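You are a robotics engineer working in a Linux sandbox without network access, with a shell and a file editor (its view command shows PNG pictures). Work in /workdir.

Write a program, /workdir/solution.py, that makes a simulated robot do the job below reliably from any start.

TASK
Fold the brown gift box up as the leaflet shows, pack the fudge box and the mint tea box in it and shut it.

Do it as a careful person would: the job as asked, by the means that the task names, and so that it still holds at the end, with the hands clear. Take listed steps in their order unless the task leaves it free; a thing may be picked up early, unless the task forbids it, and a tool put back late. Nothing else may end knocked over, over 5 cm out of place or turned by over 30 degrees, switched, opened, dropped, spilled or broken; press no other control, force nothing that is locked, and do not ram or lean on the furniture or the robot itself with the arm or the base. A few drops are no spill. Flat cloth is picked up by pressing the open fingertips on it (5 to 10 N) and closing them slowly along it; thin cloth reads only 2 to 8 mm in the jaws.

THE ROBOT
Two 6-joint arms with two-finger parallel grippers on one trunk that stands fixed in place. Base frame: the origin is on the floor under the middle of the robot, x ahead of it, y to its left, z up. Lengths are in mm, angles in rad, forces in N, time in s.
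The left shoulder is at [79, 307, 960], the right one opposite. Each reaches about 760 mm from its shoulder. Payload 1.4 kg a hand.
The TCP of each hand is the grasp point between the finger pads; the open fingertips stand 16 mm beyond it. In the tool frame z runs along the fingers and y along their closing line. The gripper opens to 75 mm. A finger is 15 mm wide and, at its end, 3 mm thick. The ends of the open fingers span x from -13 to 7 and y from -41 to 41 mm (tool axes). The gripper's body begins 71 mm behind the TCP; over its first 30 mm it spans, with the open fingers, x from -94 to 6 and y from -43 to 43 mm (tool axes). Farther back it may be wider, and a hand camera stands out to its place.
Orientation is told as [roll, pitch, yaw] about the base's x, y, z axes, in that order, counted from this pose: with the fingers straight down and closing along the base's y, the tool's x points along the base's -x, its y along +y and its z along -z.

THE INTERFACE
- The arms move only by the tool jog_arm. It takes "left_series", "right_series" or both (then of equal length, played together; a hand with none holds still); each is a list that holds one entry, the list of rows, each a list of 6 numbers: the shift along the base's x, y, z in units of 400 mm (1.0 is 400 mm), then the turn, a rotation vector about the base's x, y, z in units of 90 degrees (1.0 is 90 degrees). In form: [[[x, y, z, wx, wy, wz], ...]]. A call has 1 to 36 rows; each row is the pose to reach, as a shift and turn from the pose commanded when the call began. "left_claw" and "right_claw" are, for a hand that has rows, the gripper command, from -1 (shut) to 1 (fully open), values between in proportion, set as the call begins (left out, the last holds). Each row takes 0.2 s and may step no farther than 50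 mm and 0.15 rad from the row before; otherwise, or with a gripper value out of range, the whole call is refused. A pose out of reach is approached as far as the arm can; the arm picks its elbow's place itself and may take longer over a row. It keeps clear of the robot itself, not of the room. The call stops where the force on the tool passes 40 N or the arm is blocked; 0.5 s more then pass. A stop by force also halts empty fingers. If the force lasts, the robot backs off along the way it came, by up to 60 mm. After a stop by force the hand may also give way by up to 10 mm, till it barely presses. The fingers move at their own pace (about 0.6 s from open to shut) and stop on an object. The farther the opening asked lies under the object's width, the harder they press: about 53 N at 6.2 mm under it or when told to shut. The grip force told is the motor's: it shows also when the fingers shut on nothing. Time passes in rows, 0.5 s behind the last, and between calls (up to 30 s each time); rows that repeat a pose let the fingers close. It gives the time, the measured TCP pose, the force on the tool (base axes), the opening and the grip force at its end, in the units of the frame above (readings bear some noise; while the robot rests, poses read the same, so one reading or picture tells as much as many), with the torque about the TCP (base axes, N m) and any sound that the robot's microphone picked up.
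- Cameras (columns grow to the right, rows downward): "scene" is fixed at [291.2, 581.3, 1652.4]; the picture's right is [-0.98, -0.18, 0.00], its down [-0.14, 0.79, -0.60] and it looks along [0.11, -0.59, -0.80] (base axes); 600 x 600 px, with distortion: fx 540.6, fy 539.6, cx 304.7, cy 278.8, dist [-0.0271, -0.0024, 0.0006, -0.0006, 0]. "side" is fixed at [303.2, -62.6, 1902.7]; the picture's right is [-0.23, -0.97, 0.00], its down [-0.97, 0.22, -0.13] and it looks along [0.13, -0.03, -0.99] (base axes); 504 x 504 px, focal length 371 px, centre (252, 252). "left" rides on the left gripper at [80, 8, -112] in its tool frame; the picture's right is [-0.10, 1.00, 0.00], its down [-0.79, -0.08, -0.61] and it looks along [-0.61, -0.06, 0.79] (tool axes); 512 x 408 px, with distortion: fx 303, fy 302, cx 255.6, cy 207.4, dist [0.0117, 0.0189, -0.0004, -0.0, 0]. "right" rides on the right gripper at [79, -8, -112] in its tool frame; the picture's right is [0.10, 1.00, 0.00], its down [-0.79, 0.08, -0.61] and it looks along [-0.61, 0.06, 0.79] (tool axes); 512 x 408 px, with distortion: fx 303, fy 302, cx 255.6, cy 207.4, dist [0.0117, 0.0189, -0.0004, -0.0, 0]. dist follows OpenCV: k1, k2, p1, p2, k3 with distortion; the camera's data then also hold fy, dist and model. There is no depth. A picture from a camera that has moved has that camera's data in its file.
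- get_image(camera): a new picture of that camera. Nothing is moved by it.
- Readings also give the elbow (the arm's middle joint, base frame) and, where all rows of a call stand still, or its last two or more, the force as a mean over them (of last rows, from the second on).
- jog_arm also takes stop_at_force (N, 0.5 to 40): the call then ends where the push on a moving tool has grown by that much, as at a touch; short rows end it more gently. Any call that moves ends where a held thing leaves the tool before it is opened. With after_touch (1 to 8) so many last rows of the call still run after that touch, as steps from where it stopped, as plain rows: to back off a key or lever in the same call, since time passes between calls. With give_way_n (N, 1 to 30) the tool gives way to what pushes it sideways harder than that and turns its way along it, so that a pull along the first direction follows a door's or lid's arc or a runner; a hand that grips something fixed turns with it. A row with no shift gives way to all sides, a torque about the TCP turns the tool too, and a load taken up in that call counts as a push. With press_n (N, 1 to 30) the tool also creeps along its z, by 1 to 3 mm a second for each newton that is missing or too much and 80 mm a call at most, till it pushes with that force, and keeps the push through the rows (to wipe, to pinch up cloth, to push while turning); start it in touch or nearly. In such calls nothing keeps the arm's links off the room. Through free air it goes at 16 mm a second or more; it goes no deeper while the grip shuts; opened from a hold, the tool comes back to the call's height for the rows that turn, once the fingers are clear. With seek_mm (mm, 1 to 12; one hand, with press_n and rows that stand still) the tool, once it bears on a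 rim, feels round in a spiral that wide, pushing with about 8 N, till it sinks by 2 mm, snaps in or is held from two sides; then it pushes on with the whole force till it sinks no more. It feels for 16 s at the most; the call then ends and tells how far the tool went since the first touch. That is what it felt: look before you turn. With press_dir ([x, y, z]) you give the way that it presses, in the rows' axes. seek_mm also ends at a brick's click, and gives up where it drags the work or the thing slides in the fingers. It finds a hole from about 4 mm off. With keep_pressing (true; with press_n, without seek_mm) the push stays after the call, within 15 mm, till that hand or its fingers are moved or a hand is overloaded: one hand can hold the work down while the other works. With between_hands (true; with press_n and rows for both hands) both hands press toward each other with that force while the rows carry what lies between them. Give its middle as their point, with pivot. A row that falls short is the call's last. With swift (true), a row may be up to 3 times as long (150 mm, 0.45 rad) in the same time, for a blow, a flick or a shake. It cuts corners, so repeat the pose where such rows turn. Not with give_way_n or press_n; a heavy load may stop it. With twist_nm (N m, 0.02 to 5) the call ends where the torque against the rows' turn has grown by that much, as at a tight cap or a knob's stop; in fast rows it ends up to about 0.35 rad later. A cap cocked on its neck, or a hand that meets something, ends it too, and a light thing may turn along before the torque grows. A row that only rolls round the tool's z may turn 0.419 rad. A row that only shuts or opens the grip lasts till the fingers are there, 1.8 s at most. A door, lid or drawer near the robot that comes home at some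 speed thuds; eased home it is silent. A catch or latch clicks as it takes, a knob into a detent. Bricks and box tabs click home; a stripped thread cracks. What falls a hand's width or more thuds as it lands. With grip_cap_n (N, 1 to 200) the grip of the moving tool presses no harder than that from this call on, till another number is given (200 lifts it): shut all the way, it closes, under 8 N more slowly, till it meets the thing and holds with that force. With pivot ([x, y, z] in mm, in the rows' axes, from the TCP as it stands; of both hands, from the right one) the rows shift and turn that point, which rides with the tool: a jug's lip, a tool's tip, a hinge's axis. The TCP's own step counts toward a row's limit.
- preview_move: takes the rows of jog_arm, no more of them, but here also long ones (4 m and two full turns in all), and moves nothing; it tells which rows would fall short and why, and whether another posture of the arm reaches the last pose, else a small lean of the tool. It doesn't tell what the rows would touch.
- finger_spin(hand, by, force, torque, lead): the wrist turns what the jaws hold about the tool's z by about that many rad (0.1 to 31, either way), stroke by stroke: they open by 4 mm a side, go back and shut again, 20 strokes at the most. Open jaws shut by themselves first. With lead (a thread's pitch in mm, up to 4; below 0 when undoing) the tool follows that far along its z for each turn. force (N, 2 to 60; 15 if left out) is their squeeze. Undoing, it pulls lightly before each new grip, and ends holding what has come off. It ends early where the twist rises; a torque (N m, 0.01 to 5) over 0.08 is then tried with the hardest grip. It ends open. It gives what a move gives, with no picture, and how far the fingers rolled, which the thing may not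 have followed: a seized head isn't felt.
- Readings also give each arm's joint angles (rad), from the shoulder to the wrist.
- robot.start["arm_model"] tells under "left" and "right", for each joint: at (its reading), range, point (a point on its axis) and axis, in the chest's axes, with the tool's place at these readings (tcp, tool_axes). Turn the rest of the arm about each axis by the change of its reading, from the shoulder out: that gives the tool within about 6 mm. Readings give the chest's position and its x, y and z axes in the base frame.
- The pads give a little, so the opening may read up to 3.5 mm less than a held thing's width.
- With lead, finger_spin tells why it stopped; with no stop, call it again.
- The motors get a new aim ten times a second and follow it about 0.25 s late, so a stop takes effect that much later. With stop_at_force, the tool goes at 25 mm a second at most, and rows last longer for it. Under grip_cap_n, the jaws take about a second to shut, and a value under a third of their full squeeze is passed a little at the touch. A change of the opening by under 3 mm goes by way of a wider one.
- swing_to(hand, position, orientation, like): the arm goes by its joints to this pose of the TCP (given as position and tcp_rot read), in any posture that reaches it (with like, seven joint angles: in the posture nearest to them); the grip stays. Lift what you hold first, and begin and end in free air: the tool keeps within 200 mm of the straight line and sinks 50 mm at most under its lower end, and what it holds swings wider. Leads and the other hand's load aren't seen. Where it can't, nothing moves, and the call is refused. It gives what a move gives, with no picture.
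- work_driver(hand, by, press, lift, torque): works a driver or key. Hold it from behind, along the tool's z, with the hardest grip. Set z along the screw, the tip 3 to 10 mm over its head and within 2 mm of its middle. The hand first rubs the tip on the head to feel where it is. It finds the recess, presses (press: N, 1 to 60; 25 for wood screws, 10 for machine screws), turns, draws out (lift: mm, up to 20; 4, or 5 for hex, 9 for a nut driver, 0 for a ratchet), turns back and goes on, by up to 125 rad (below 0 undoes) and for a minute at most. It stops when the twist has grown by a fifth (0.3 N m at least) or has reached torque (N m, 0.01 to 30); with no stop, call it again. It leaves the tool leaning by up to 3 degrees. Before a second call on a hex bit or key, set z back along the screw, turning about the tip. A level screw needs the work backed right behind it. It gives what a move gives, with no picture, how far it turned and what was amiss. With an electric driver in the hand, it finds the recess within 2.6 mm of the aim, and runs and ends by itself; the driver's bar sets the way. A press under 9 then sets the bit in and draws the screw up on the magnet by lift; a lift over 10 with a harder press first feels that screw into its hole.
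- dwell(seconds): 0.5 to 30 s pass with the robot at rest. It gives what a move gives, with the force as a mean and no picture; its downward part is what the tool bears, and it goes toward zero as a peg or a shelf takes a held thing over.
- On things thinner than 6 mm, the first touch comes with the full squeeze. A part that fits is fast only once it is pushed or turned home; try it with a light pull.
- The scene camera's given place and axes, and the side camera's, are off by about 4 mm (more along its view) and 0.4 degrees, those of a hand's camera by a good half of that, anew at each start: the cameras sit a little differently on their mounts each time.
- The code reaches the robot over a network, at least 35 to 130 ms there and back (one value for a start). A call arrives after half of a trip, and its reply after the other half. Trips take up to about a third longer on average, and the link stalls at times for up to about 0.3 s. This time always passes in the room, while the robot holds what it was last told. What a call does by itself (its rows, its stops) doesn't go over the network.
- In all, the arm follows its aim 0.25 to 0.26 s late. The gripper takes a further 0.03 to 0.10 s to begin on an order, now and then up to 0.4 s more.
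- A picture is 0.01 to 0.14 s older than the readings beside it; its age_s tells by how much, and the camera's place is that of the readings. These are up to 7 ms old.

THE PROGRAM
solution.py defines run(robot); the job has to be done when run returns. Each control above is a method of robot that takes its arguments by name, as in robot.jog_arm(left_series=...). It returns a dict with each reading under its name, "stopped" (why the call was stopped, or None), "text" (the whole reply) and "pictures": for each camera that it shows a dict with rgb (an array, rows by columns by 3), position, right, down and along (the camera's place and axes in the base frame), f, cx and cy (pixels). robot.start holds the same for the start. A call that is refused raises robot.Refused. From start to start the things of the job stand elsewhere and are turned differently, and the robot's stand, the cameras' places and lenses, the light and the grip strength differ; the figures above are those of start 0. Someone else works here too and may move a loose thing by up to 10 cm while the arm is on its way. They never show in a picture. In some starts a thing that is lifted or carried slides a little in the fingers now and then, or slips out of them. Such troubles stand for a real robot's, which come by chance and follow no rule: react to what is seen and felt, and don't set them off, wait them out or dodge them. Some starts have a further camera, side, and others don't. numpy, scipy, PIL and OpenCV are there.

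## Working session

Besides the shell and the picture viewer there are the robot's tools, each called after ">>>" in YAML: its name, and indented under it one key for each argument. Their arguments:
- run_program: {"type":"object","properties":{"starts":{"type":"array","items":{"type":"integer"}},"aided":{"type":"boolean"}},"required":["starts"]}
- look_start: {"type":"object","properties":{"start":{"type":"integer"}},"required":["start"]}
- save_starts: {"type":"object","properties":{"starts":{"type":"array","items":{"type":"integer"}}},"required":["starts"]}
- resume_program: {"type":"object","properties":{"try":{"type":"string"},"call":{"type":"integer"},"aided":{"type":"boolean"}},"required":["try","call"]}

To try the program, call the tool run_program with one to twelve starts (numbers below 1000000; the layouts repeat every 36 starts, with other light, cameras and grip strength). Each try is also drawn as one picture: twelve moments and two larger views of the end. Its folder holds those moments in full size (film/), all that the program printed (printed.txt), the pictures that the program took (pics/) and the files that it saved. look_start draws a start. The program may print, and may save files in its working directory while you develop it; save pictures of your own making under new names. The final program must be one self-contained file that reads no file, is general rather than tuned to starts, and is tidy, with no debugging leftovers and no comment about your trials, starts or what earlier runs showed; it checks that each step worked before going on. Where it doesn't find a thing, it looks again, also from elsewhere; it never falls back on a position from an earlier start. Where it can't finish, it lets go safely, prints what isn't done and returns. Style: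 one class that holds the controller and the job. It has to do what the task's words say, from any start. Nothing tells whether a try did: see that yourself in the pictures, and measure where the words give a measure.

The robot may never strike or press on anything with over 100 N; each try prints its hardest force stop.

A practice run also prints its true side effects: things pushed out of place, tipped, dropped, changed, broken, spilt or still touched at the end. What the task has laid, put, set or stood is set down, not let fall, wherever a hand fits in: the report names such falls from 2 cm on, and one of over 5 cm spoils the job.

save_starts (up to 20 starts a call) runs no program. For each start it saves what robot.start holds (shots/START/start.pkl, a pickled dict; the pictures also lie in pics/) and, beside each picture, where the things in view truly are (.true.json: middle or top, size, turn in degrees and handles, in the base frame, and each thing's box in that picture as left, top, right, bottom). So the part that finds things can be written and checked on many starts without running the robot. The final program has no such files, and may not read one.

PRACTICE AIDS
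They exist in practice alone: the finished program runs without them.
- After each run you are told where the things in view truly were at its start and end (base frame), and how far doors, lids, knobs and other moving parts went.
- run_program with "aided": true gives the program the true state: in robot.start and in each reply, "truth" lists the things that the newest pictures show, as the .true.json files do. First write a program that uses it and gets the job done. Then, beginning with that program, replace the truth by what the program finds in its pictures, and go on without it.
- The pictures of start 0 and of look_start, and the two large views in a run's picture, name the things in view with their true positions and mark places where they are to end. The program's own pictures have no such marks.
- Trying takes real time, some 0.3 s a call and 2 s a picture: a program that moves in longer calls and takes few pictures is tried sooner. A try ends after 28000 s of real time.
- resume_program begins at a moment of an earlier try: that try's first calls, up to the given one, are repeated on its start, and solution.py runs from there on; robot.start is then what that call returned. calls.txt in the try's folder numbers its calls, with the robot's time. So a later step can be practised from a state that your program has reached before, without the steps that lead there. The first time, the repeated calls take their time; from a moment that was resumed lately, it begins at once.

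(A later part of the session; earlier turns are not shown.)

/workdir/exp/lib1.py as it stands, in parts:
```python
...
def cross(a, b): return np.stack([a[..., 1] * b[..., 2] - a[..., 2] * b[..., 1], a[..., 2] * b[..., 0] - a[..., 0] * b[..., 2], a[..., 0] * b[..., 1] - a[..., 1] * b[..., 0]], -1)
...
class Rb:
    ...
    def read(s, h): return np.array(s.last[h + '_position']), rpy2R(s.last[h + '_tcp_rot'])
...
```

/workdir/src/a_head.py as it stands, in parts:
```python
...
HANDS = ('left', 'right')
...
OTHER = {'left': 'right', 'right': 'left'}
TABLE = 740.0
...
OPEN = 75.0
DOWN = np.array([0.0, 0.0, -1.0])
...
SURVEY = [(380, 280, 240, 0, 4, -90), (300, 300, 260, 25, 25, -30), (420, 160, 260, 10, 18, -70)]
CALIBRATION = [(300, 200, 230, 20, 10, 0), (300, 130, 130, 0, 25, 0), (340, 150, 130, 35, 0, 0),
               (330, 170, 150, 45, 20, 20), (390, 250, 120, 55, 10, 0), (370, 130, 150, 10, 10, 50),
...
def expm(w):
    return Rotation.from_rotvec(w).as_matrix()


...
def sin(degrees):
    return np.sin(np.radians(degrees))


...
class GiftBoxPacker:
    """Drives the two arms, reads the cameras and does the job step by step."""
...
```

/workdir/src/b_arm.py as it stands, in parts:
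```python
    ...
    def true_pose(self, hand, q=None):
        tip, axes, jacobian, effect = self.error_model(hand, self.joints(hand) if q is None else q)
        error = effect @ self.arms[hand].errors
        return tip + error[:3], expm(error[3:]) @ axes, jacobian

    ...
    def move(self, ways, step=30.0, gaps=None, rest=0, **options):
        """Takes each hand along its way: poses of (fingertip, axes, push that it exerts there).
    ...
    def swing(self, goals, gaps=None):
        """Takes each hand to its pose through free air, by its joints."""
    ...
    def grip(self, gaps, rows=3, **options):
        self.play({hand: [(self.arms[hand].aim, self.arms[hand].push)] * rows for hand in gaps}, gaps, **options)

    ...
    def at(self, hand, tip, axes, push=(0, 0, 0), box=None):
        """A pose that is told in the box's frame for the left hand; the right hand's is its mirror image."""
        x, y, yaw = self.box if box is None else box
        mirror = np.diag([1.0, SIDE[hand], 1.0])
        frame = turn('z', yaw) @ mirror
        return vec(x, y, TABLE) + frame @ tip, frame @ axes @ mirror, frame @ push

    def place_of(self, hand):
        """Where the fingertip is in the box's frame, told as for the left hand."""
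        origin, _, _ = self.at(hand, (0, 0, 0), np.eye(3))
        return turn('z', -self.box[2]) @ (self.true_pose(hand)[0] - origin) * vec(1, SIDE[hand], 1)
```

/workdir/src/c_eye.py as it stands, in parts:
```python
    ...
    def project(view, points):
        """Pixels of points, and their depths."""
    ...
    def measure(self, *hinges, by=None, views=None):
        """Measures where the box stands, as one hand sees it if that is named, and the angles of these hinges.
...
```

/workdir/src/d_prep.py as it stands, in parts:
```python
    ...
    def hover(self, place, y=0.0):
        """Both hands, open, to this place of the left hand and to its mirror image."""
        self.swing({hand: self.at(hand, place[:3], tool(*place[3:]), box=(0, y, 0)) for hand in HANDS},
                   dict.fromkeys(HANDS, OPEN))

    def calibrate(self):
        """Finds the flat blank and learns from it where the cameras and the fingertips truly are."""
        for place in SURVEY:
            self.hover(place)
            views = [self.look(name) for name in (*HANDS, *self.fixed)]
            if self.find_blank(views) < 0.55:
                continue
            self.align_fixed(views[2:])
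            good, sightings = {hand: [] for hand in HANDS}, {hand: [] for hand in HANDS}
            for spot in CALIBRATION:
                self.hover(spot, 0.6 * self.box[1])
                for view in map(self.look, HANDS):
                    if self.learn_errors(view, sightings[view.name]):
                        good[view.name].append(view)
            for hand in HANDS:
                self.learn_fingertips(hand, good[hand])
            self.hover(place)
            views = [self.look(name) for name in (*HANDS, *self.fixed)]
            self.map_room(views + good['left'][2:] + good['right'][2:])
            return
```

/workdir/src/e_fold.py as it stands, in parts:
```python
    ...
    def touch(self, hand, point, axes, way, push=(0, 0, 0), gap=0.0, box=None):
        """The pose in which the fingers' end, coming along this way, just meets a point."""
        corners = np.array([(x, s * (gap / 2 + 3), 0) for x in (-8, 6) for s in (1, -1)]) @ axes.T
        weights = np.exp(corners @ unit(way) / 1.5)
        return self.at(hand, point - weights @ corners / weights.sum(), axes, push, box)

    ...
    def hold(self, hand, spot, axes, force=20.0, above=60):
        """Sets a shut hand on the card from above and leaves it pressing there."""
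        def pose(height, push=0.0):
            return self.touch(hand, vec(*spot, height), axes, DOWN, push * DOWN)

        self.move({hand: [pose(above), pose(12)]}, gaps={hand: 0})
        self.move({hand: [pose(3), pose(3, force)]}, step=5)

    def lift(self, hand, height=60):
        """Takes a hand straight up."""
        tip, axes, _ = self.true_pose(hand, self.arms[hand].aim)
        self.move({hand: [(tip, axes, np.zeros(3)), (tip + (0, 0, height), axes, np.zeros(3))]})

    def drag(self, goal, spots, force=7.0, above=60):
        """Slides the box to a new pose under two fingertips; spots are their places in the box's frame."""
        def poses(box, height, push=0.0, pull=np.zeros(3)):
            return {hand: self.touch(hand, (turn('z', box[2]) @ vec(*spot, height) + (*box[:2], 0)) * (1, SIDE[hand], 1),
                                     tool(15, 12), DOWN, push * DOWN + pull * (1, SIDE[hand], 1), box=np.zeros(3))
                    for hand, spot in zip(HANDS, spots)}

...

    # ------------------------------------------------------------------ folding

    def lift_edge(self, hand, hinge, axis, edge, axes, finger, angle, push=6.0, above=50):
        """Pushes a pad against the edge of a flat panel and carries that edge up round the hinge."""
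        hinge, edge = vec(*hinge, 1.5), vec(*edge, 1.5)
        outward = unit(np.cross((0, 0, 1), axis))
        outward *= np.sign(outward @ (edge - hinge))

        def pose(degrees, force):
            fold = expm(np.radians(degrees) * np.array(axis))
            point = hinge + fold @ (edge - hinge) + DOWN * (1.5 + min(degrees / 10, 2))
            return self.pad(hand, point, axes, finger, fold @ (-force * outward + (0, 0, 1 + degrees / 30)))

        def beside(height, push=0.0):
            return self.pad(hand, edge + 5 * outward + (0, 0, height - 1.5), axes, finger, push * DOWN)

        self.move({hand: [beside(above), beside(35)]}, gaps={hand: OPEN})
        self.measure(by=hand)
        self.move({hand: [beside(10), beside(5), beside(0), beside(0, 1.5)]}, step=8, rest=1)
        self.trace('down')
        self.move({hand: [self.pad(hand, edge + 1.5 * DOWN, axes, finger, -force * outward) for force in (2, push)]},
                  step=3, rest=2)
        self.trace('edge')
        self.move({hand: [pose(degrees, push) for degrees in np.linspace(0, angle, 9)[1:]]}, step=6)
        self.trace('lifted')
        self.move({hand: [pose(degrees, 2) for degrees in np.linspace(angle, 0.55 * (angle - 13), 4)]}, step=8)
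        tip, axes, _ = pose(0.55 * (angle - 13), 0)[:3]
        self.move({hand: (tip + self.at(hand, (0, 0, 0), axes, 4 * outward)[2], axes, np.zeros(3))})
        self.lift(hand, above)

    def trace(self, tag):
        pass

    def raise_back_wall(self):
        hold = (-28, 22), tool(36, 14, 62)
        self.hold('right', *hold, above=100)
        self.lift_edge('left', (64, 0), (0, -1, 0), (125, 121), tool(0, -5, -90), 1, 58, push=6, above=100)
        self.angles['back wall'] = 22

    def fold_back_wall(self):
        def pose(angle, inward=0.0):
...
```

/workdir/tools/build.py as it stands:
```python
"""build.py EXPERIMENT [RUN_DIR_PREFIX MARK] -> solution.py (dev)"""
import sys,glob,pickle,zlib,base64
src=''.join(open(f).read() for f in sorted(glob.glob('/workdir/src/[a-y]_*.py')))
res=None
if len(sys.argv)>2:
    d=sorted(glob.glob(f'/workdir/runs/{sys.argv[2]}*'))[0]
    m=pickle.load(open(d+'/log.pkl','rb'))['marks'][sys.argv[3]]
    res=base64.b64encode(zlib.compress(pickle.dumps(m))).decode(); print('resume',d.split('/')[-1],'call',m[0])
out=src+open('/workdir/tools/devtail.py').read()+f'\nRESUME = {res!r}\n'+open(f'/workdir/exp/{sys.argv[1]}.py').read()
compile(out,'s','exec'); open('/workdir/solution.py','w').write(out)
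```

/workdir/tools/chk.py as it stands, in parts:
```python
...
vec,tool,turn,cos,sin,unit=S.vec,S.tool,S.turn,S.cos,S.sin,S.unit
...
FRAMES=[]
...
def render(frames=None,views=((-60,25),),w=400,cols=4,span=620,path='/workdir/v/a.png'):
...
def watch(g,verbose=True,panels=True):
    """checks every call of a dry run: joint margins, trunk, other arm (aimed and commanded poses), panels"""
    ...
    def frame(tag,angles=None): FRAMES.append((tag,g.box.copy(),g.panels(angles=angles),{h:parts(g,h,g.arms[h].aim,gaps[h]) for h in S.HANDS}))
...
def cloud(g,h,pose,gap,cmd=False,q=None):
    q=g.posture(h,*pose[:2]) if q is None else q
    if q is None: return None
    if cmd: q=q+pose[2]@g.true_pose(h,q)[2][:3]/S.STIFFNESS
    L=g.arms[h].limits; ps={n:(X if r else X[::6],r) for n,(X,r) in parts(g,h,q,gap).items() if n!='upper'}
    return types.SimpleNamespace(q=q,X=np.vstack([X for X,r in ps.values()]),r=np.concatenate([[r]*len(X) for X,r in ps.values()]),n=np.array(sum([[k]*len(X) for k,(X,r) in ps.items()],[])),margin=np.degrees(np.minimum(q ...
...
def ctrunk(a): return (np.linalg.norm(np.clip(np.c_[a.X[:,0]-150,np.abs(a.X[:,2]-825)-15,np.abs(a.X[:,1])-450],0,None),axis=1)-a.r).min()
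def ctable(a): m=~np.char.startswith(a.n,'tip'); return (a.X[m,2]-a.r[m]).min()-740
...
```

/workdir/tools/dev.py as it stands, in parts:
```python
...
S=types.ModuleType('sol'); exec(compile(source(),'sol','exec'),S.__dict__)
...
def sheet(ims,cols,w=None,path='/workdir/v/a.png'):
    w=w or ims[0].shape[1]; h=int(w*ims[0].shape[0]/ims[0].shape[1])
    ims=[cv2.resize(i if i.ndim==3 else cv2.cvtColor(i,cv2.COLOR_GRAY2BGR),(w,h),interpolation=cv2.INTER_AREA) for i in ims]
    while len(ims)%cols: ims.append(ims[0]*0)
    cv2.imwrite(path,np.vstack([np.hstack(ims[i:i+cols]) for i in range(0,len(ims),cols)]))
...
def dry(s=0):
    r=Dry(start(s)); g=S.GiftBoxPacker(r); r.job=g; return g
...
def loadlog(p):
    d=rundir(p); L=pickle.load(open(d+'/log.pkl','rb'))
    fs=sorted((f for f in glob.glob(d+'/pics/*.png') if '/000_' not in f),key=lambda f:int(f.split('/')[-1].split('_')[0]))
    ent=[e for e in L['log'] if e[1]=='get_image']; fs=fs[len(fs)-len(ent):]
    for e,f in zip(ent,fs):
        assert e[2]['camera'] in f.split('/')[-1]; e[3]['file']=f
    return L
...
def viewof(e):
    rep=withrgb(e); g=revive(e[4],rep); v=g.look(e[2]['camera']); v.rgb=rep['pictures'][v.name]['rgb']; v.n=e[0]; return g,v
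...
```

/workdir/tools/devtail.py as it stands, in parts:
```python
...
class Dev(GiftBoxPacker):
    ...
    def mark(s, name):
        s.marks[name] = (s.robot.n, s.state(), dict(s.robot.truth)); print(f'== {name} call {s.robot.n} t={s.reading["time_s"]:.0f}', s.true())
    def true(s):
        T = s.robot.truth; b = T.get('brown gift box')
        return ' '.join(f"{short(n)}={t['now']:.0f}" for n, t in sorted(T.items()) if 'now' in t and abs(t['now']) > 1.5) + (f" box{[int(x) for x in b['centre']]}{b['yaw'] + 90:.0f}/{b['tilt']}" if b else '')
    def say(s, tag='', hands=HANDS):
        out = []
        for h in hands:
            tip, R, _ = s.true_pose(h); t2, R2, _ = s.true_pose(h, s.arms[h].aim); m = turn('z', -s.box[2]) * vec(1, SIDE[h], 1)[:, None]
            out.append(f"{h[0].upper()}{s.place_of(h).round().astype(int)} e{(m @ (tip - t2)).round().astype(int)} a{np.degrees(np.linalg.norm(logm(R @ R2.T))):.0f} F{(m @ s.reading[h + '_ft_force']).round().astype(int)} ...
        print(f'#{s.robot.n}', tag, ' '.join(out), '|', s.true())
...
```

```bash
cd /workdir; python3 - <<'E'
s=open('src/e_fold.py').read()
i=s.index('    # ------------------------------------------------------------------ folding')
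s=s[:i]+'''    # ------------------------------------------------------------------ folding

    def trace(self, tag):
        pass

    def pinch_up(self, hand, hinge, edge, axes, angle=50, press=12.0, above=60):
        """Pinches a flat flap between its hinge and its free edge and rocks the hand, which bends the flap up."""
        hinge, edge = vec(*hinge, 3), vec(*edge, 3)
        along, width = unit(edge - hinge), np.linalg.norm(edge - hinge)
        foot = edge - (OPEN - 6) * along

        def pose(degrees, height=0.0, force=0.0, gap=OPEN):
            rock = expm(np.cross(along, -DOWN) * np.radians(degrees - 2.5))
            return self.at(hand, foot + rock @ along * gap / 2 - height * DOWN, rock @ axes, force * DOWN)

        self.move({hand: [pose(0, above), pose(0, 35)]}, gaps={hand: OPEN})
        self.measure(by=hand)
        self.move({hand: [pose(0, 10), pose(0, 5), pose(0), pose(0, 0, press)]}, step=8, rest=1)
        self.grip({hand: 0}, rows=6, grip_cap_n=9)
        gap = self.gap(hand)
        self.trace('pinched')
        if gap > width - 4:
            self.move({hand: [pose(degrees, 0, press, gap) for degrees in np.linspace(0, angle, 9)[1:]]}, step=8)
            self.trace('rocked')
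            self.move({hand: pose(angle - 10, 0, 2, gap)})
            self.move({hand: [pose(angle - 10, 3), pose(angle - 10, 10), pose(angle - 20, above)]}, step=12,
                      gaps={hand: OPEN}, grip_cap_n=200)
        else:
            self.move({hand: [pose(0, 0, 0, gap), pose(0, above)]})
            self.grip({hand: OPEN}, grip_cap_n=200)

    def fold_back_wall(self):
        def pose(angle, inward=0.0):
            fold = turn('y', -angle)
            share = np.clip((angle - 50) / 90, 0, 1)
            sink = np.interp(angle, (20, 50, 90), (12, 12, 0))
            force = np.interp(angle, (20, 50, 165), (0, 3.5, 9))
            return self.touch('left', vec(64, 82, 1.5) + fold @ vec(50, 0, -1.5 - sink), tool(57 - 22 * share, 0, -70 * share),
                              fold[:, 2], fold @ vec(-inward, 0, force))

        axes, holding = tool(57), tool(36, 14, 62)
        self.swing({'left': self.at('left', (116, 200, 100), axes), 'right': self.at('right', (-28, 22, 110), holding)},
                   dict.fromkeys(HANDS, 0))
        self.hold('right', (-28, 22), holding, 18)
        self.measure('back wall')
        self.move({'left': self.touch('left', vec(116, 172, 3), axes, DOWN)})
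        self.move({'left': [self.touch('left', vec(115, v, z), axes, DOWN, (0, -force, 0))
                            for v, z, force in ((140, 3, 0), (125, 12, 1.5), (85, 6, 2))]}, step=12)
        self.trace('under')
        for angles in ((30, 40, 50), (60, 70, 80, 90), (100, 110, 120, 128)):
            self.move({'left': [pose(angle, np.clip((angle - 90) / 10, 0, 3)) for angle in angles]}, step=8)
            self.trace(angles[-1])
        tip, axes, _ = self.true_pose('right', self.arms['right'].aim)
        self.move({'right': [(tip, axes, np.zeros(3)), (tip + (0, 0, 12), axes, np.zeros(3)),
                             self.at('right', (-28, 220, 25), holding)]})
        self.trace('alone')
        self.move({'left': [pose(angle, 2) for angle in (140, 150, 160, 168)]}, step=6, rest=1)
        self.trace('pressed')
        self.move({'left': [pose(angle)[:2] + (np.zeros(3),) for angle in (150, 130, 110, 90, 70)]}, step=12)
        self.trace('back')
        self.move({'left': self.at('left', (110, 220, 90), tool(45))})

    def fold_front_wall(self, hand):
        def pose(angle, pushing=True):
            fold = turn('y', angle)
            radius = np.interp(angle, (20, 45, 90), (66, 58, 48))
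            sink = np.interp(angle, (20, 45, 70), (14, 14, 0))
            force = np.interp(angle, (15, 30, 50, 165), (0, 2.5, 4, 9)) * pushing
            way = turn('y', max(angle, 80))[:, 2]
            return self.touch(hand, vec(-64, 65, 1.5) + fold @ vec(-radius, 0, -1.5 - sink),
                              tool(28, np.interp(angle, (60, 150), (18, 8)), -90), way, force * way)

        holder, holding = OTHER[hand], tool(30, 8, -90)
        start = pose(20, False)
        self.swing({hand: (start[0] + (-10, 0, 100), start[1]), holder: self.at(holder, (18, 55, 110), holding)},
                   dict.fromkeys(HANDS, 0))
        self.hold(holder, (18, 55), holding, 18)
        self.measure('front wall')
        start = pose(20, False)
        self.move({hand: [(start[0] + self.at(hand, (0, 0, 0), np.eye(3), (-10, 0, z))[2], *start[1:]) for z in (40, 0)]})
        for angles in ((20, 30, 40, 50), (60, 70, 80, 90), (100, 110, 120, 130), (140, 150, 160, 168)):
            self.move({hand: [pose(angle) for angle in angles]}, step=8, rest=1)
            self.trace(angles[-1])
        self.move({hand: [pose(angle, False) for angle in (150, 130, 110, 90, 75)]}, step=12)
        self.lift(hand, 70)
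        self.lift(holder, 100)
'''
open('src/e_fold.py','w').write(s)
E
cat > /tmp/d.py <<'E'
import sys; sys.path.insert(0,'/workdir/tools')
from chk import *
g=watch(dry(14)); g.box=vec(320,20,22)
g.trace=lambda t:g.frame(str(t))
g.gap=lambda h:67.
g.hover(S.SURVEY[0])
for yaw in (-90,):
  for hinge,edge in (((-64,-45),(-128.7,-45)),((-64,-121),(-125,-121)),((-64,45),(-128.7,45))):
    try: print(hinge); g.pinch_up('left',hinge,edge,tool(0,0,yaw))
    except Exception as e: print(e)
    g.hover(S.SURVEY[0])
print('back'); g.pinch_up('left',(64,121),(125,121),tool(0,0,-90))
g.trace=lambda t:g.frame(str(t),{'back wall':t} if isinstance(t,int) else None)
g.angles['back wall']=20; g.angles['front wall']=20
g.fold_back_wall()
g.angles['back wall']=87; g.trace=lambda t:g.frame(str(t),{'front wall':t})
for h in S.HANDS:
    g.hover(S.SURVEY[0]); print('front',h)
    try: g.fold_front_wall(h)
    except Exception as e: print(e)
print(len(FRAMES)); render([FRAMES[i] for i in (1,3,7,8,-8,-5,-4,-1)],views=((60,25),))
E
python3 /tmp/d.py
```

```text
call 1 hover : joint 7 r4
(-64, -45)
call 2 pinch_up : arms 26 j5/f+/aim
call 5 pinch_up : joint 6 l4
(-64, -121)
call 9 pinch_up : arms -7 j5/f+/aim
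call 10 pinch_up : arms 1 fore/f+/aim
call 11 grip<pinch_up : arms 20 fore/f+/aim
the left arm cannot reach [ 284. -125.  752.]
call 12 hover : arms 12 j4/f+/aim
(-64, 45)
call 13 pinch_up : trunk 6 l.f-/aim
call 14 pinch_up : trunk 0 l.f-/cmd
call 15 grip<pinch_up : trunk 12 l.cam/cmd
call 16 pinch_up : trunk 20 l.body/cmd
call 18 pinch_up : trunk 31 l.tip-/aim
back
call 30 fold_back_wall : l.f+/Lbaea, l.f-/Lbaea, l.f+/Lliwi, l.f-/Lliwi, l.f+/bawa, l.f-/bawa, l.f-/li
call 31 fold_back_wall : l.f+/bawa, l.f+/Lbaea, l.f+/Lliwi, l.f-/bawa, l.f-/li, l.f-/Lbaea, l.f-/Lliwi
front left
call 39 fold_front_wall : trunk 6 l.tip-/aim, l.f+/tufl
call 40 hold<fold_front_wall : r.j5/tufl, r.j5/li, r.j5/Rliwi
call 41 hold<fold_front_wall : r.j5/li, r.j5/tufl, r.j5/Rliwi
call 42 fold_front_wall : trunk -16 l.cam/aim, r.j5/li, r.j5/tufl, r.j5/Rliwi
call 43 fold_front_wall : trunk -16 l.cam/aim, r.j5/li, r.j5/tufl, r.j5/Rliwi
call 44 fold_front_wall : trunk -7 l.cam/aim, r.j5/li, r.j5/tufl, r.j5/Rliwi
call 45 fold_front_wall : trunk 7 l.cam/aim, arms 26 f+/body/aim, r.j5/li, r.j5/tufl, r.j5/Rliwi
call 46 fold_front_wall : arms 14 f+/f+/aim, r.j5/li, r.j5/tufl, r.j5/Rliwi
call 47 fold_front_wall : trunk 3 l.cam/aim, arms 16 f+/f+/aim, r.j5/li, r.j5/tufl, r.j5/Rliwi
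call 48 lift<fold_front_wall : trunk 3 l.cam/aim, r.j5/li, r.j5/tufl, r.j5/Rliwi
call 49 lift<fold_front_wall : r.j5/li, r.j5/tufl, r.j5/Rliwi
call 50 hover : arms 30 f+/f+/aim, r.f-/tufl, l.f+/tufl
front right
call 51 fold_front_wall : l.f+/li, l.f+/tufl, l.f-/li, l.f-/tufl, l.f-/Lliwi, l.body/tufl
call 54 fold_front_wall : trunk 0 r.body/aim
call 55 fold_front_wall : trunk 0 r.body/aim
call 56 fold_front_wall : trunk 27 l.cam/cmd
call 57 fold_front_wall : trunk 26 l.cam/cmd, arms 26 body/f-/aim
call 58 fold_front_wall : trunk 29 l.cam/cmd, arms 14 f-/f-/aim
call 59 fold_front_wall : arms 16 f-/f-/aim
22
```

```bash
cd /workdir; python3 - <<'E'
s=open('src/d_prep.py').read()
s=s.replace('''    def calibrate(self):''','''    def park(self, *hands):
        """Takes hands, by way of a height over the walls, to where they are clear of the box and see it."""
        ways = {}
        for hand in hands or HANDS:
            tip, axes, _ = self.true_pose(hand, self.arms[hand].aim)
            goal = self.at(hand, PARK[:3], tool(*PARK[3:]), box=(0, self.box[1], 0))
            ways[hand] = [(tip, axes, np.zeros(3)), (np.maximum(tip, (0, -np.inf, TABLE + 100)), axes, np.zeros(3)), goal]
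        self.move(ways, step=40)

    def calibrate(self):''')
open('src/d_prep.py','w').write(s)
s=open('src/a_head.py').read()
s=s.replace("CALIBRATION = [","PARK = (380, 310, 190, 10, 8, -80)\nCALIBRATION = [")
open('src/a_head.py','w').write(s)
s=open('src/e_fold.py').read()
s=s.replace("""        self.swing({'left': self.at('left', (116, 200, 100), axes), 'right': self.at('right', (-28, 22, 110), holding)},
                   dict.fromkeys(HANDS, 0))""","""        self.swing({'left': self.at('left', (116, 200, 100), axes), 'right': self.at('right', (-28, 22, 110), holding)},
                   dict.fromkeys(HANDS, 0))""")
s=s.replace("""        holder, holding = OTHER[hand], tool(30, 8, -90)
        start = pose(20, False)
        self.swing({hand: (start[0] + (-10, 0, 100), start[1]), holder: self.at(holder, (18, 55, 110), holding)},
                   dict.fromkeys(HANDS, 0))
        self.hold(holder, (18, 55), holding, 18)""","""        holder, holding = OTHER[hand], tool(30, 22, -90)
        start = pose(20, False)
        self.move({hand: (start[0] + (-10, 0, 100), start[1], start[2]), holder: self.at(holder, (-20, 60, 110), holding)},
                  gaps=dict.fromkeys(HANDS, 0))
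        self.hold(holder, (25, 60), holding, 18)""").replace("vec(-64, 65, 1.5)","vec(-64, 70, 1.5)")
s=s.replace("""            return self.touch(hand, vec(*spot, height), axes, DOWN, push * DOWN)
""","""            return self.touch(hand, vec(*spot, 3) - axes[:, 2] * (height - 3), axes, DOWN, push * DOWN)
""")
s=s.replace("tool(15, 12), DOWN, push * DOWN + pull","tool(15, 12), DOWN, push * DOWN + pull")
open('src/e_fold.py','w').write(s)
E
cat > exp/g1.py <<'E'
def experiment(g):
    g.park()
    g.move({'left': g.at('left', (-95, -45, 80), tool(0, 0, -90))})
    g.pinch_up('left', (-64, -45), (-128.7, -45), tool(0, 0, -90))
    g.say('front', ['left'])
    g.pinch_up('left', (64, 121), (125, 121), tool(0, 0, -90))
    g.angles['front wall'] = g.angles['back wall'] = 20
    g.measure('front wall', 'back wall', 'left back ear')
    g.mark('lift1')
    g.fold_back_wall()
    g.park(); g.angles['back wall'] = 85
    g.measure('front wall', 'back wall', 'lid', 'left back ear')
    g.mark('back')
E
cat > /tmp/d.py <<'E'
import sys; sys.path.insert(0,'/workdir/tools')
from chk import *
g=watch(dry(14)); g.box=vec(320,20,22)
g.gap=lambda h:67.; g.mark=g.say=lambda *a:None
g.hover(S.SURVEY[0])
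exec(open('/workdir/exp/g1.py').read(),S.__dict__); S.experiment(g)
g.drag(vec(380,0,0),[(0,205),(0,-205)]); g.park()
g.trace=lambda t:g.frame(str(t),{'front wall':t})
for h in S.HANDS:
    print('front',h)
    try: g.fold_front_wall(h)
    except Exception as e: print(e)
    g.park()
print(len(FRAMES)); render([FRAMES[i] for i in (0,1,2,3)],views=((60,25),(0,30)))
E
python3 /tmp/d.py;  python3 tools/build.py g1 017 pose1
```

```text
call 1 hover : joint 7 r4
call 3 experiment : arms 4 j5/f+/aim
call 4 pinch_up<experiment : arms 16 j5/f+/aim
call 7 pinch_up<experiment : joint 6 l4
call 20 fold_back_wall<experiment : l.f+/Lbaea, l.f-/Lbaea, l.f+/Lliwi, l.f-/Lliwi, l.f+/bawa, l.f-/bawa, l.f-/li
call 21 fold_back_wall<experiment : l.f+/bawa, l.f+/Lbaea, l.f+/Lliwi, l.f-/bawa, l.f-/li, l.f-/Lbaea, l.f-/Lliwi
call 29 drag : trunk 2 l.cam/aim
call 30 drag : trunk -8 l.cam/cmd
call 31 drag : trunk -10 l.cam/cmd
front left
call 36 fold_front_wall : trunk 9 l.body/aim
call 37 fold_front_wall : trunk 15 l.body/aim
call 40 fold_front_wall : arms 20 f-/body/aim
call 41 fold_front_wall : arms 21 f-/body/aim
front right
call 48 fold_front_wall : trunk 10 r.body/aim
call 49 fold_front_wall : trunk 15 r.body/aim
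call 52 fold_front_wall : arms 19 body/f+/aim
call 53 fold_front_wall : arms 20 body/f+/aim
8
resume 017_start14 call 48
```

```bash
cd /workdir; sed -i 's/tool(15, 12), DOWN, push \* DOWN + pull/tool(22, 8, -75), DOWN, push * DOWN + pull/' src/e_fold.py; sed -i 's/PARK = (380, 310, 190, 10, 8, -80)/PARK = (380, 345, 190, 12, 8, -80)/' src/a_head.py; python3 /tmp/d.py | head -8;  python3 tools/build.py g1 017 pose1
```

```text
call 1 hover : joint 7 r4
call 7 pinch_up<experiment : joint 6 l4
call 20 fold_back_wall<experiment : l.f+/Lbaea, l.f-/Lbaea, l.f+/Lliwi, l.f-/Lliwi, l.f+/bawa, l.f-/bawa, l.f-/li
call 21 fold_back_wall<experiment : l.f+/bawa, l.f+/Lbaea, l.f+/Lliwi, l.f-/bawa, l.f-/li, l.f-/Lbaea, l.f-/Lliwi
call 30 drag : trunk 25 l.body/cmd
call 31 drag : l.body/Lliwi, l.f+/Lbaea, l.f+/Lliwi, l.f-/Lbaea, l.f-/Lliwi, l.wrist/Lliwi, l.body/li
front left
call 36 fold_front_wall : trunk 9 l.body/aim
resume 017_start14 call 48
```

>>> resume_program:
  try: "017_start14"
  call: 48
  aided: true

```text
start 14: the program ran to its end; ended at 72 s after 9 calls; force stops 0; side effects: welcome box front is still touched; picture: runs/021_start14/film.png
truly, at the start (base frame, mm): brown gift box middle [305.0, -44.0, 741.0], turned -75.0 degrees; fudge box middle [209.0, 333.0, 750.0], turned -4.0 degrees; brown gift box inside top [309.0, -43.0, 743.0], turned -75.0 degrees; mint tea box middle [247.0, -374.0, 750.0], turned 145.0 degrees; brown gift box left outer wall middle [268.0, 87.0, 741.0], turned to 0.0 degrees (shut 90.0, open 0.0); brown gift box left back ear middle [362.0, 105.0, 741.0], turned to 0.0 degrees (shut 90.0, open 0.0); brown gift box left wall top middle [259.0, 122.0, 741.0], turned to 0.0 degrees (shut 90.0, open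 0.0); brown gift box left inner wall middle [249.0, 156.0, 741.0], turned to 0.0 degrees (shut 90.0, open 0.0); brown gift box back wall middle [398.0, -18.0, 741.0], turned to -0.0 degrees (shut 90.0, open 0.0); brown gift box left front ear middle [179.0, 55.0, 741.0], turned to -0.0 degrees (shut 90.0, open 0.0); brown gift box left lid wing middle [459.0, 119.0, 741.0], turned to 0.0 degrees (shut 90.0, open 0.0); brown gift box right front ear middle [247.0, -193.0, 741.0], turned to -0.0 degrees (shut 90.0, open 0.0); brown gift box right outer wall middle [341.0, -175.0, 741.0], turned to 0.0 degrees (shut 90.0, open 0.0); brown gift box right wall top middle [351.0, -210.0, 741.0], turned to 0.0 degrees (shut 90.0, open 0.0); brown gift box front wall middle [212.0, -70.0, 741.0], turned to 0.0 degrees (shut 90.0, open 0.0); brown gift box lid middle [489.0, 7.0, 741.0], turned to -0.0 degrees (shut 90.0, open 0.0)
truly, at the end (base frame, mm): brown gift box middle [318.0, 12.0, 742.0], turned -70.0 degrees; fudge box middle [209.0, 333.0, 750.0], turned -4.0 degrees; brown gift box inside top [321.0, 14.0, 743.0], turned -70.0 degrees; mint tea box middle [247.0, -374.0, 750.0], turned 145.0 degrees; brown gift box front wall middle [227.0, -20.0, 742.0], turned to 0.1 degrees (shut 90.0, open 0.0); brown gift box right front ear middle [271.0, -141.0, 742.0], turned to 0.1 degrees (shut 90.0, open 0.0); brown gift box right outer wall middle [363.0, -116.0, 742.0], turned to 0.0 degrees (shut 90.0, open 0.0); brown gift box right wall top middle [375.0, -150.0, 742.0], turned to 0.0 degrees (shut 90.0, open 0.0); brown gift box left front ear middle [185.0, 102.0, 742.0], turned to 0.0 degrees (shut 90.0, open 0.0); brown gift box right inner wall middle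 [387.0, -183.0, 742.0], turned to 0.0 degrees (shut 90.0, open 0.0); brown gift box back wall middle [409.0, 45.0, 742.0], turned to -0.0 degrees (shut 90.0, open 0.0); brown gift box left outer wall middle [272.0, 140.0, 742.0], turned to 0.0 degrees (shut 90.0, open 0.0); brown gift box right back ear middle [450.0, -77.0, 742.0], turned to 0.1 degrees (shut 90.0, open 0.0); brown gift box left wall top middle [260.0, 174.0, 742.0], turned to 0.1 degrees (shut 90.0, open 0.0); brown gift box left back ear middle [364.0, 165.0, 742.0], turned to 0.0 degrees (shut 90.0, open 0.0); brown gift box left inner wall middle [248.0, 207.0, 742.0], turned to 0.1 degrees (shut 90.0, open 0.0)
truly, parts that move: brown gift box left outer wall turns from 90 (shut) to 0 (open) degrees: 0 at the start, 0 to 0 on the way, 0 at the end; brown gift box left back ear turns from 90 (shut) to 0 (open) degrees: 0 at the start, 0 to 0 on the way, 0 at the end; brown gift box left wall top turns from 90 (shut) to 0 (open) degrees: 0 at the start, 0 to 0.1 on the way, 0.1 at the end; brown gift box left inner wall turns from 90 (shut) to 0 (open) degrees: 0 at the start, 0 to 0.1 on the way, 0.1 at the end; brown gift box back wall turns from 90 (shut) to 0 (open) degrees: -0 at the start, -0 to -0 on the way, -0 at the end; brown gift box left front ear turns from 90 (shut) to 0 (open) degrees: -0 at the start, -0 to -0 on the way, 0 at the end; brown gift box left lid wing turns from 90 (shut) to 0 (open) degrees: 0 at the start, 0 to 0.1 on the way, 0.1 at the end; brown gift box right front ear turns from 90 (shut) to 0 (open) degrees: -0 at the start, -0 to 0.1 on the way, 0.1 at the end
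#55 EST 0.77 [317.3  17.4  19.2] d[-0.2 -0.5 -0.1]  |  box[318, 13, 742]20/0
#57 pinched L[-101  -44    8] e[-4  1  6] a1 F[-2  3 13] g62.1 R[-55 348 190] e[-1  2  0] a1 F[2 1 1] g74.5 |  box[318, 12, 742]20/0
e "solution.py", line 891, in run
    try: experiment(g)
         ~~~~~~~~~~^^^
  File "solution.py", line 900, in experiment
    g.pinch_up('left', (-64, -45), (-128.7, -45), tool(0, 0, -90))
    ~~~~~~~~~~^^^^^^^^^^^^^^^^^^^^^^^^^^^^^^^^^^^^^^^^^^^^^^^^^^^^
  File "solution.py", line 779, in pinch_up
    self.move({hand: [pose(degrees, 0, press, gap) for degrees in np.linspace(0, angle, 9)[1:]]}, step=8)
    ~~~~~~~~~^^^^^^^^^^^^^^^^^^^^^^^^^^^^^^^^^^^^^^^^^^^^^^^^^^^^^^^^^^^^^^^^^^^^^^^^^^^^^^^^^^^^^^^^^^^^
  File "solution.py", line 230, in move
    raise RuntimeError(f'the {hand} arm cannot reach {(tip + share * shift).round()}')
RuntimeError: the left arm cannot reach [255. -52. 765.]

#57 died L[-101  -44    8] e[-4  1  6] a1 F[-2  3 13] g62.1 R[-55 348 190] e[-1  2  0] a1 F[2 1 1] g74.5 |  box[318, 12, 742]20/0
```

```bash
cd /workdir; cat > /tmp/s.py <<'E'
import sys; sys.path.insert(0,'/workdir/tools')
from chk import *
g=dry(14)
for box in ((320,20,22),(380,20,22),(350,20,0)):
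  g.box=vec(*box); print(box)
  for v in (-45,0,-80):
    row=[]
    for out in (0,15,30):
        r=[]
        for deg in (0,50):
            rock=turn('y',deg); pose=g.at('left',vec(-60,v,3)+rock@vec(-34,0,0),rock@tool(out,0,-90),(0,0,-12))
            c=cloud(g,'left',pose,70); c2=cloud(g,'left',pose,70,True)
            r.append('--' if c is None else f'm{c.margin:.0f} t{min(ctrunk(c),ctrunk(c2)):.0f} z{ctable(c):.0f}')
        row.append(f'o{out}: '+' > '.join(r))
    print(' ',v,' | '.join(row))
E
python3 /tmp/s.py
```

```text
(320, 20, 22)
  -45 o0: m41 t43 z19 > m3 t86 z8 | o15: m67 t27 z18 > m36 t85 z6 | o30: m51 t15 z15 > m33 t85 z4
  0 o0: m49 t25 z19 > m13 t69 z8 | o15: m57 t10 z18 > m37 t69 z6 | o30: m40 t-2 z15 > m32 t68 z4
  -80 o0: m33 t56 z19 > -- | o15: m61 t41 z18 > m31 t98 z6 | o30: m61 t29 z15 > m33 t98 z4
(380, 20, 22)
  -45 o0: m34 t101 z19 > -- | o15: m62 t83 z18 > m16 t145 z6 | o30: m60 t69 z15 > m32 t144 z4
  0 o0: m43 t84 z19 > -- | o15: m67 t66 z18 > m23 t128 z6 | o30: m49 t52 z15 > m32 t127 z4
  -80 o0: m24 t115 z19 > -- | o15: m56 t97 z18 > -- | o30: m71 t83 z15 > m32 t157 z4
(350, 20, 0)
  -45 o0: m46 t43 z19 > -- | o15: m64 t37 z18 > -- | o30: m48 t32 z15 > m23 t92 z4
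  0 o0: m52 t43 z19 > -- | o15: m54 t37 z18 > m4 t93 z6 | o30: m40 t30 z15 > m21 t92 z4
  -80 o0: m41 t44 z19 > -- | o15: m64 t38 z18 > -- | o30: m56 t33 z15 > m23 t92 z4
```

```bash
cd /workdir; sed -i "s/(-95, -45, 80), tool(0, 0, -90)/(-95, -65, 80), tool(18, 0, -90)/; s/(-64, -45), (-128.7, -45), tool(0, 0, -90)/(-64, -65), (-128.7, -65), tool(18, 0, -90)/" exp/g1.py; python3 /tmp/d.py | head -3;  python3 tools/build.py g1 017 pose1
```

```text
call 1 hover : joint 7 r4
call 5 pinch_up<experiment : trunk 25 l.f-/cmd
call 6 grip<pinch_up : trunk 29 l.cam/cmd
resume 017_start14 call 48
```

>>> resume_program:
  try: "017_start14"
  call: 48
  aided: true

```text
start 14: the program ran to its end; ended at 110 s after 35 calls; force stops 1, the hardest at 40 N; side effects: welcome box is still touched; picture: runs/022_start14/film.png
truly, at the start (base frame, mm): brown gift box middle [305.0, -44.0, 741.0], turned -75.0 degrees; fudge box middle [209.0, 333.0, 750.0], turned -4.0 degrees; brown gift box inside top [309.0, -43.0, 743.0], turned -75.0 degrees; mint tea box middle [247.0, -374.0, 750.0], turned 145.0 degrees; brown gift box left outer wall middle [268.0, 87.0, 741.0], turned to 0.0 degrees (shut 90.0, open 0.0); brown gift box left back ear middle [362.0, 105.0, 741.0], turned to 0.0 degrees (shut 90.0, open 0.0); brown gift box left wall top middle [259.0, 122.0, 741.0], turned to 0.0 degrees (shut 90.0, open 0.0); brown gift box left inner wall middle [249.0, 156.0, 741.0], turned to 0.0 degrees (shut 90.0, open 0.0); brown gift box back wall middle [398.0, -18.0, 741.0], turned to -0.0 degrees (shut 90.0, open 0.0); brown gift box left front ear middle [179.0, 55.0, 741.0], turned to -0.0 degrees (shut 90.0, open 0.0); brown gift box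 left lid wing middle [459.0, 119.0, 741.0], turned to 0.0 degrees (shut 90.0, open 0.0); brown gift box right front ear middle [247.0, -193.0, 741.0], turned to -0.0 degrees (shut 90.0, open 0.0); brown gift box right outer wall middle [341.0, -175.0, 741.0], turned to 0.0 degrees (shut 90.0, open 0.0); brown gift box right wall top middle [351.0, -210.0, 741.0], turned to 0.0 degrees (shut 90.0, open 0.0); brown gift box front wall middle [212.0, -70.0, 741.0], turned to 0.0 degrees (shut 90.0, open 0.0); brown gift box lid middle [489.0, 7.0, 741.0], turned to -0.0 degrees (shut 90.0, open 0.0)
truly, at the end (base frame, mm): brown gift box middle [324.0, 10.0, 741.0], turned -73.0 degrees; fudge box middle [209.0, 333.0, 750.0], turned -4.0 degrees; brown gift box inside top [328.0, 11.0, 743.0], turned -73.0 degrees; mint tea box middle [247.0, -374.0, 750.0], turned 145.0 degrees; brown gift box left back ear middle [378.0, 161.0, 742.0], turned to 0.0 degrees (shut 90.0, open 0.0); brown gift box front wall middle [234.0, -17.0, 753.0], turned to 21.2 degrees (shut 90.0, open 0.0); brown gift box left wall top middle [274.0, 174.0, 742.0], turned to 0.3 degrees (shut 90.0, open 0.0); brown gift box left lid wing middle [475.0, 177.0, 742.0], turned to 0.2 degrees (shut 90.0, open 0.0); brown gift box left inner wall middle [264.0, 208.0, 742.0], turned to 0.1 degrees (shut 90.0, open 0.0); brown gift box right outer wall middle [363.0, -120.0, 742.0], turned to 0.4 degrees (shut 90.0, open 0.0); brown gift box left outer wall middle [285.0, 140.0, 742.0], turned to 0.2 degrees (shut 90.0, open 0.0); brown gift box right front ear middle [272.0, -140.0, 753.0], turned to 0.1 degrees (shut 90.0, open 0.0); brown gift box back wall middle [416.0, 38.0, 741.0], turned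 to -0.0 degrees (shut 90.0, open 0.0); brown gift box right wall top middle [373.0, -155.0, 742.0], turned to -0.1 degrees (shut 90.0, open 0.0); brown gift box right back ear middle [452.0, -86.0, 742.0], turned to 0.2 degrees (shut 90.0, open 0.0); brown gift box left front ear middle [198.0, 106.0, 753.0], turned to 0.0 degrees (shut 90.0, open 0.0)
truly, parts that move: brown gift box left outer wall turns from 90 (shut) to 0 (open) degrees: 0 at the start, 0 to 0.2 on the way, 0.2 at the end; brown gift box left back ear turns from 90 (shut) to 0 (open) degrees: 0 at the start, 0 to 0.7 on the way, 0 at the end; brown gift box left wall top turns from 90 (shut) to 0 (open) degrees: 0 at the start, 0 to 0.4 on the way, 0.3 at the end; brown gift box left inner wall turns from 90 (shut) to 0 (open) degrees: 0 at the start, 0 to 0.1 on the way, 0.1 at the end; brown gift box back wall turns from 90 (shut) to 0 (open) degrees: -0 at the start, -0 to 0.1 on the way, -0 at the end; brown gift box left front ear turns from 90 (shut) to 0 (open) degrees: -0 at the start, -0 to -0 on the way, 0 at the end; brown gift box left lid wing turns from 90 (shut) to 0 (open) degrees: 0 at the start, 0 to 0.2 on the way, 0.2 at the end; brown gift box right front ear turns from 90 (shut) to 0 (open) degrees: -0 at the start, -0 to 0.1 on the way, 0.1 at the end
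#55 EST 0.80 [316.2  17.1  19.3] d[-1.4 -0.8 -0. ]  |  box[318, 13, 742]20/0
#57 pinched L[-99 -63   9] e[-2  2  8] a1 F[-3  3 21] g63.7 R[-54 348 190] e[-1  2  0] a1 F[2 1 1] g74.5 |  box[316, 12, 742]19/0
#58 rocked L[-88 -63  34] e[-7  2  7] a1 F[-4  2 16] g61.1 R[-54 348 190] e[-1  2  0] a0 F[1 0 0] g74.5 | frwa=50 box[316, 12, 741]20/0
#60 front L[-97 -64  80] e[-4  1  0] a1 F[ 2 -3  0] g75.2 | frwa=21 box[317, 12, 742]20/0
#65 EST 0.73 [313.9  16.5  19.7] d[-2.2 -0.6  0.5]  | frwa=21 box[317, 12, 742]20/0
#67 pinched L[ 94 123   3] e[0 2 2] a0 F[ 1  1 13] g67.4 R[-55 347 190] e[-2  1  0] a0 F[1 0 0] g74.5 | frwa=21 box[318, 12, 742]19/0
#68 rocked L[ 69 121  10] e[ -9   0 -18] a4 F[ 2 -1 10] g10.1 R[-56 347 189] e[-2  1 -1] a0 F[2 1 1] g74.5 | frwa=21 box[319, 12, 742]19/0
#74 EST 0.86 [316.3  14.7  19.2] d[ 2.3 -1.8 -0.6] frwa=20 bawa=-0 Lbaea=-27 | frwa=21 box[318, 11, 742]19/0
== lift1 call 74 t=94 frwa=21 box[318, 11, 742]19/0
#81 EST 0.86 [316.8  17.8  18.9] d[ 0.5  3.1 -0.2] bawa=0 | frwa=21 box[318, 12, 741]19/0
   #83 NOTE ['stopped in row 5 (right hand): the force on the tool passed its limit at 40 N (the readings are from after the stop); the commanded pose is now the measured one']
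, 3, 0), (125, 12, 1.5), (85, 6, 2))]}, step=12)
                        ^^^^^^^^^^^^^^^^^^^^^^^^^^^^^^^^^^^^^^^^^^^^^^^^^^^^^^^^^^^^^^^^^^^^^^^^
  File "solution.py", line 237, in move
    self.play({hand: path + path[-1:] * rest for hand, path in paths.items()}, gaps, **options)
    ~~~~~~~~~^^^^^^^^^^^^^^^^^^^^^^^^^^^^^^^^^^^^^^^^^^^^^^^^^^^^^^^^^^^^^^^^^^^^^^^^^^^^^^^^^^
  File "solution.py", line 298, in play
    raise RuntimeError(f'the arms stopped: {self.reading["stopped"] or "out of reach"}')
RuntimeError: the arms stopped: stopped in row 5 (right hand): the force on the tool passed its limit at 40 N (the readings are from after the stop); the commanded pose is now the measured one

#83 died L[118 152   5] e[0 0 0] a0 F[-1  0  1] g0.0 R[-27  21  11] e[0 0 0] a0 F[-1  3 12] g0.0 | frwa=21 box[324, 10, 741]17/0
```

```bash
cd /workdir; head -14 runs/020*/printed.txt | cut -c1-130; python3 - <<'E'
import sys; sys.path.insert(0,'/workdir/tools')
from chk import *
L=loadlog('020'); E=[e for e in L['log'] if e[1]=='get_image' and e[2]['camera']=='left']; print([e[0] for e in E])
ims=[]
for e in E:
    if e[0] in (55,57,59,69,71,73):
        g,v=viewof(e); c=g.project(v,v.tip)[0].astype(int); im=v.rgb[c[1]-45:c[1]+45,c[0]-110:c[0]+110,::-1]; im=(255*(im/255.)**.7).astype(np.uint8)
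        ims.append(cv2.resize(im,None,fx=3,fy=3,interpolation=cv2.INTER_CUBIC))
sheet([ims[i] for i in (0,3,1,4,2,5)],2)
E
```

```text
#53 EST 0.89 [317.5  13.3  19.5] d[-0.  -4.6  0.3]  |  box[318, 13, 742]20/0
#54 down L[ 90 123   3] e[-1  2  2] a0 F[-1  1  9] g74.9 |  box[318, 13, 742]20/0
#56 shut L[ 93 122   3] e[2 1 2] a0 F[ 0  1 10] g67.2 |  box[319, 13, 742]19/0
4.7
#58 up L[ 85 121   9] e[-3  0 -1] a1 F[ 2 -2 10] g48.7 |  box[320, 13, 742]19/0
#67 EST 0.84 [318.   15.2  18.9] d[ 0.5  1.8 -0.6]  |  box[320, 14, 742]19/0
#68 down L[ 90 121   4] e[-1  0  2] a0 F[-3  0 12] g74.8 |  box[320, 14, 742]19/0
#70 shut L[ 93 121   3] e[1 0 2] a0 F[ 0  1 13] g67.4 |  box[320, 14, 742]19/0
8.3
#72 up L[ 92 120  11] e[ 4 -1  1] a1 F[ 3 -1 12] g66.8 | bawa=12 Lbaea=12 box[320, 14, 741]19/0
#81 EST 0.84 [315.2  16.4  19. ] d[-2.8  1.3  0.1]  |  box[320, 14, 742]19/0
#82 down L[ 90 124   6] e[-1  3  5] a1 F[-1  1 10] g74.6 |  box[320, 14, 742]19/0
#84 shut L[ 99 122   4] e[8 1 3] a2 F[0 1 7] g47.7 |  box[318, 11, 742]19/0
0.9
[50, 55, 57, 59, 64, 69, 71, 73, 78, 83, 85, 87]
```

View /workdir/v/a.png

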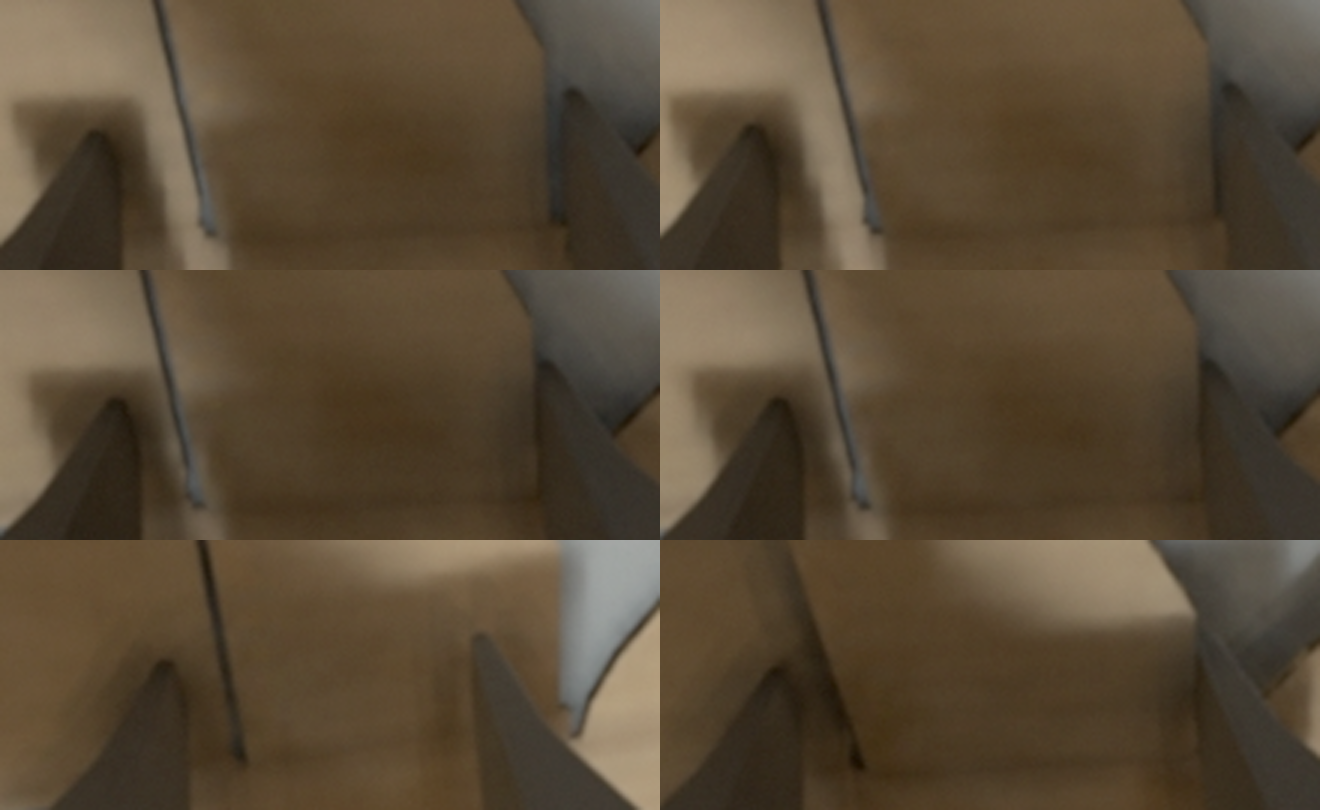

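```bash
cd /workdir; cat > exp/g2.py <<'E'
def experiment(g):
    hand = 'left'; g.park('right'); g.say = lambda *a: None
    along = vec(1, 0, 0); foot = vec(125 - 69, 121, 3)
    for out, tilt, press, cap in ((0, 2.5, 20, 9), (18, 2.5, 12, 9), (18, 2.5, 20, 9), (-15, 2.5, 20, 9), (0, 5, 20, 9), (18, 5, 20, 14), (0, 2.5, 25, 18),
                                  (30, 2.5, 20, 9), (18, 5, 20, 6), (18, 2.5, 20, 9), (-15, 5, 20, 14), (0, 5, 12, 6), (30, 5, 20, 14), (-25, 2.5, 20, 9)):
        axes = tool(out, 0, -90)
        def pose(degrees, height=0.0, force=0.0, gap=OPEN):
            rock = expm(np.cross(along, -DOWN) * np.radians(degrees - tilt))
            return g.at(hand, foot + rock @ along * gap / 2 - (height + 6 * abs(sin(out))) * DOWN, rock @ axes, force * DOWN)
        g.move({hand: [pose(0, 35)]}, gaps={hand: OPEN}, grip_cap_n=200)
        GiftBoxPacker.measure(g, by=hand)
        g.move({hand: [pose(0, 10), pose(0, 5), pose(0), pose(0, 0, press)]}, step=8, rest=1)
        g.grip({hand: 0}, rows=6, grip_cap_n=cap); gap = g.gap(hand); z = g.place_of(hand); F = g.reading['left_ft_force'][2]
        if gap > 58: g.move({hand: [pose(d, 0, press, gap) for d in (6, 12, 18)]}, step=8, rest=3)
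        print((out, tilt, press, cap), z.round(), F, gap, '->', g.gap(hand), g.true())
        g.move({hand: [pose(8, 0, 0, gap), pose(8, 3)]}); g.grip({hand: OPEN}, grip_cap_n=200)
E
python3 tools/build.py g2 017 pose1
```

```text
resume 017_start14 call 48
```

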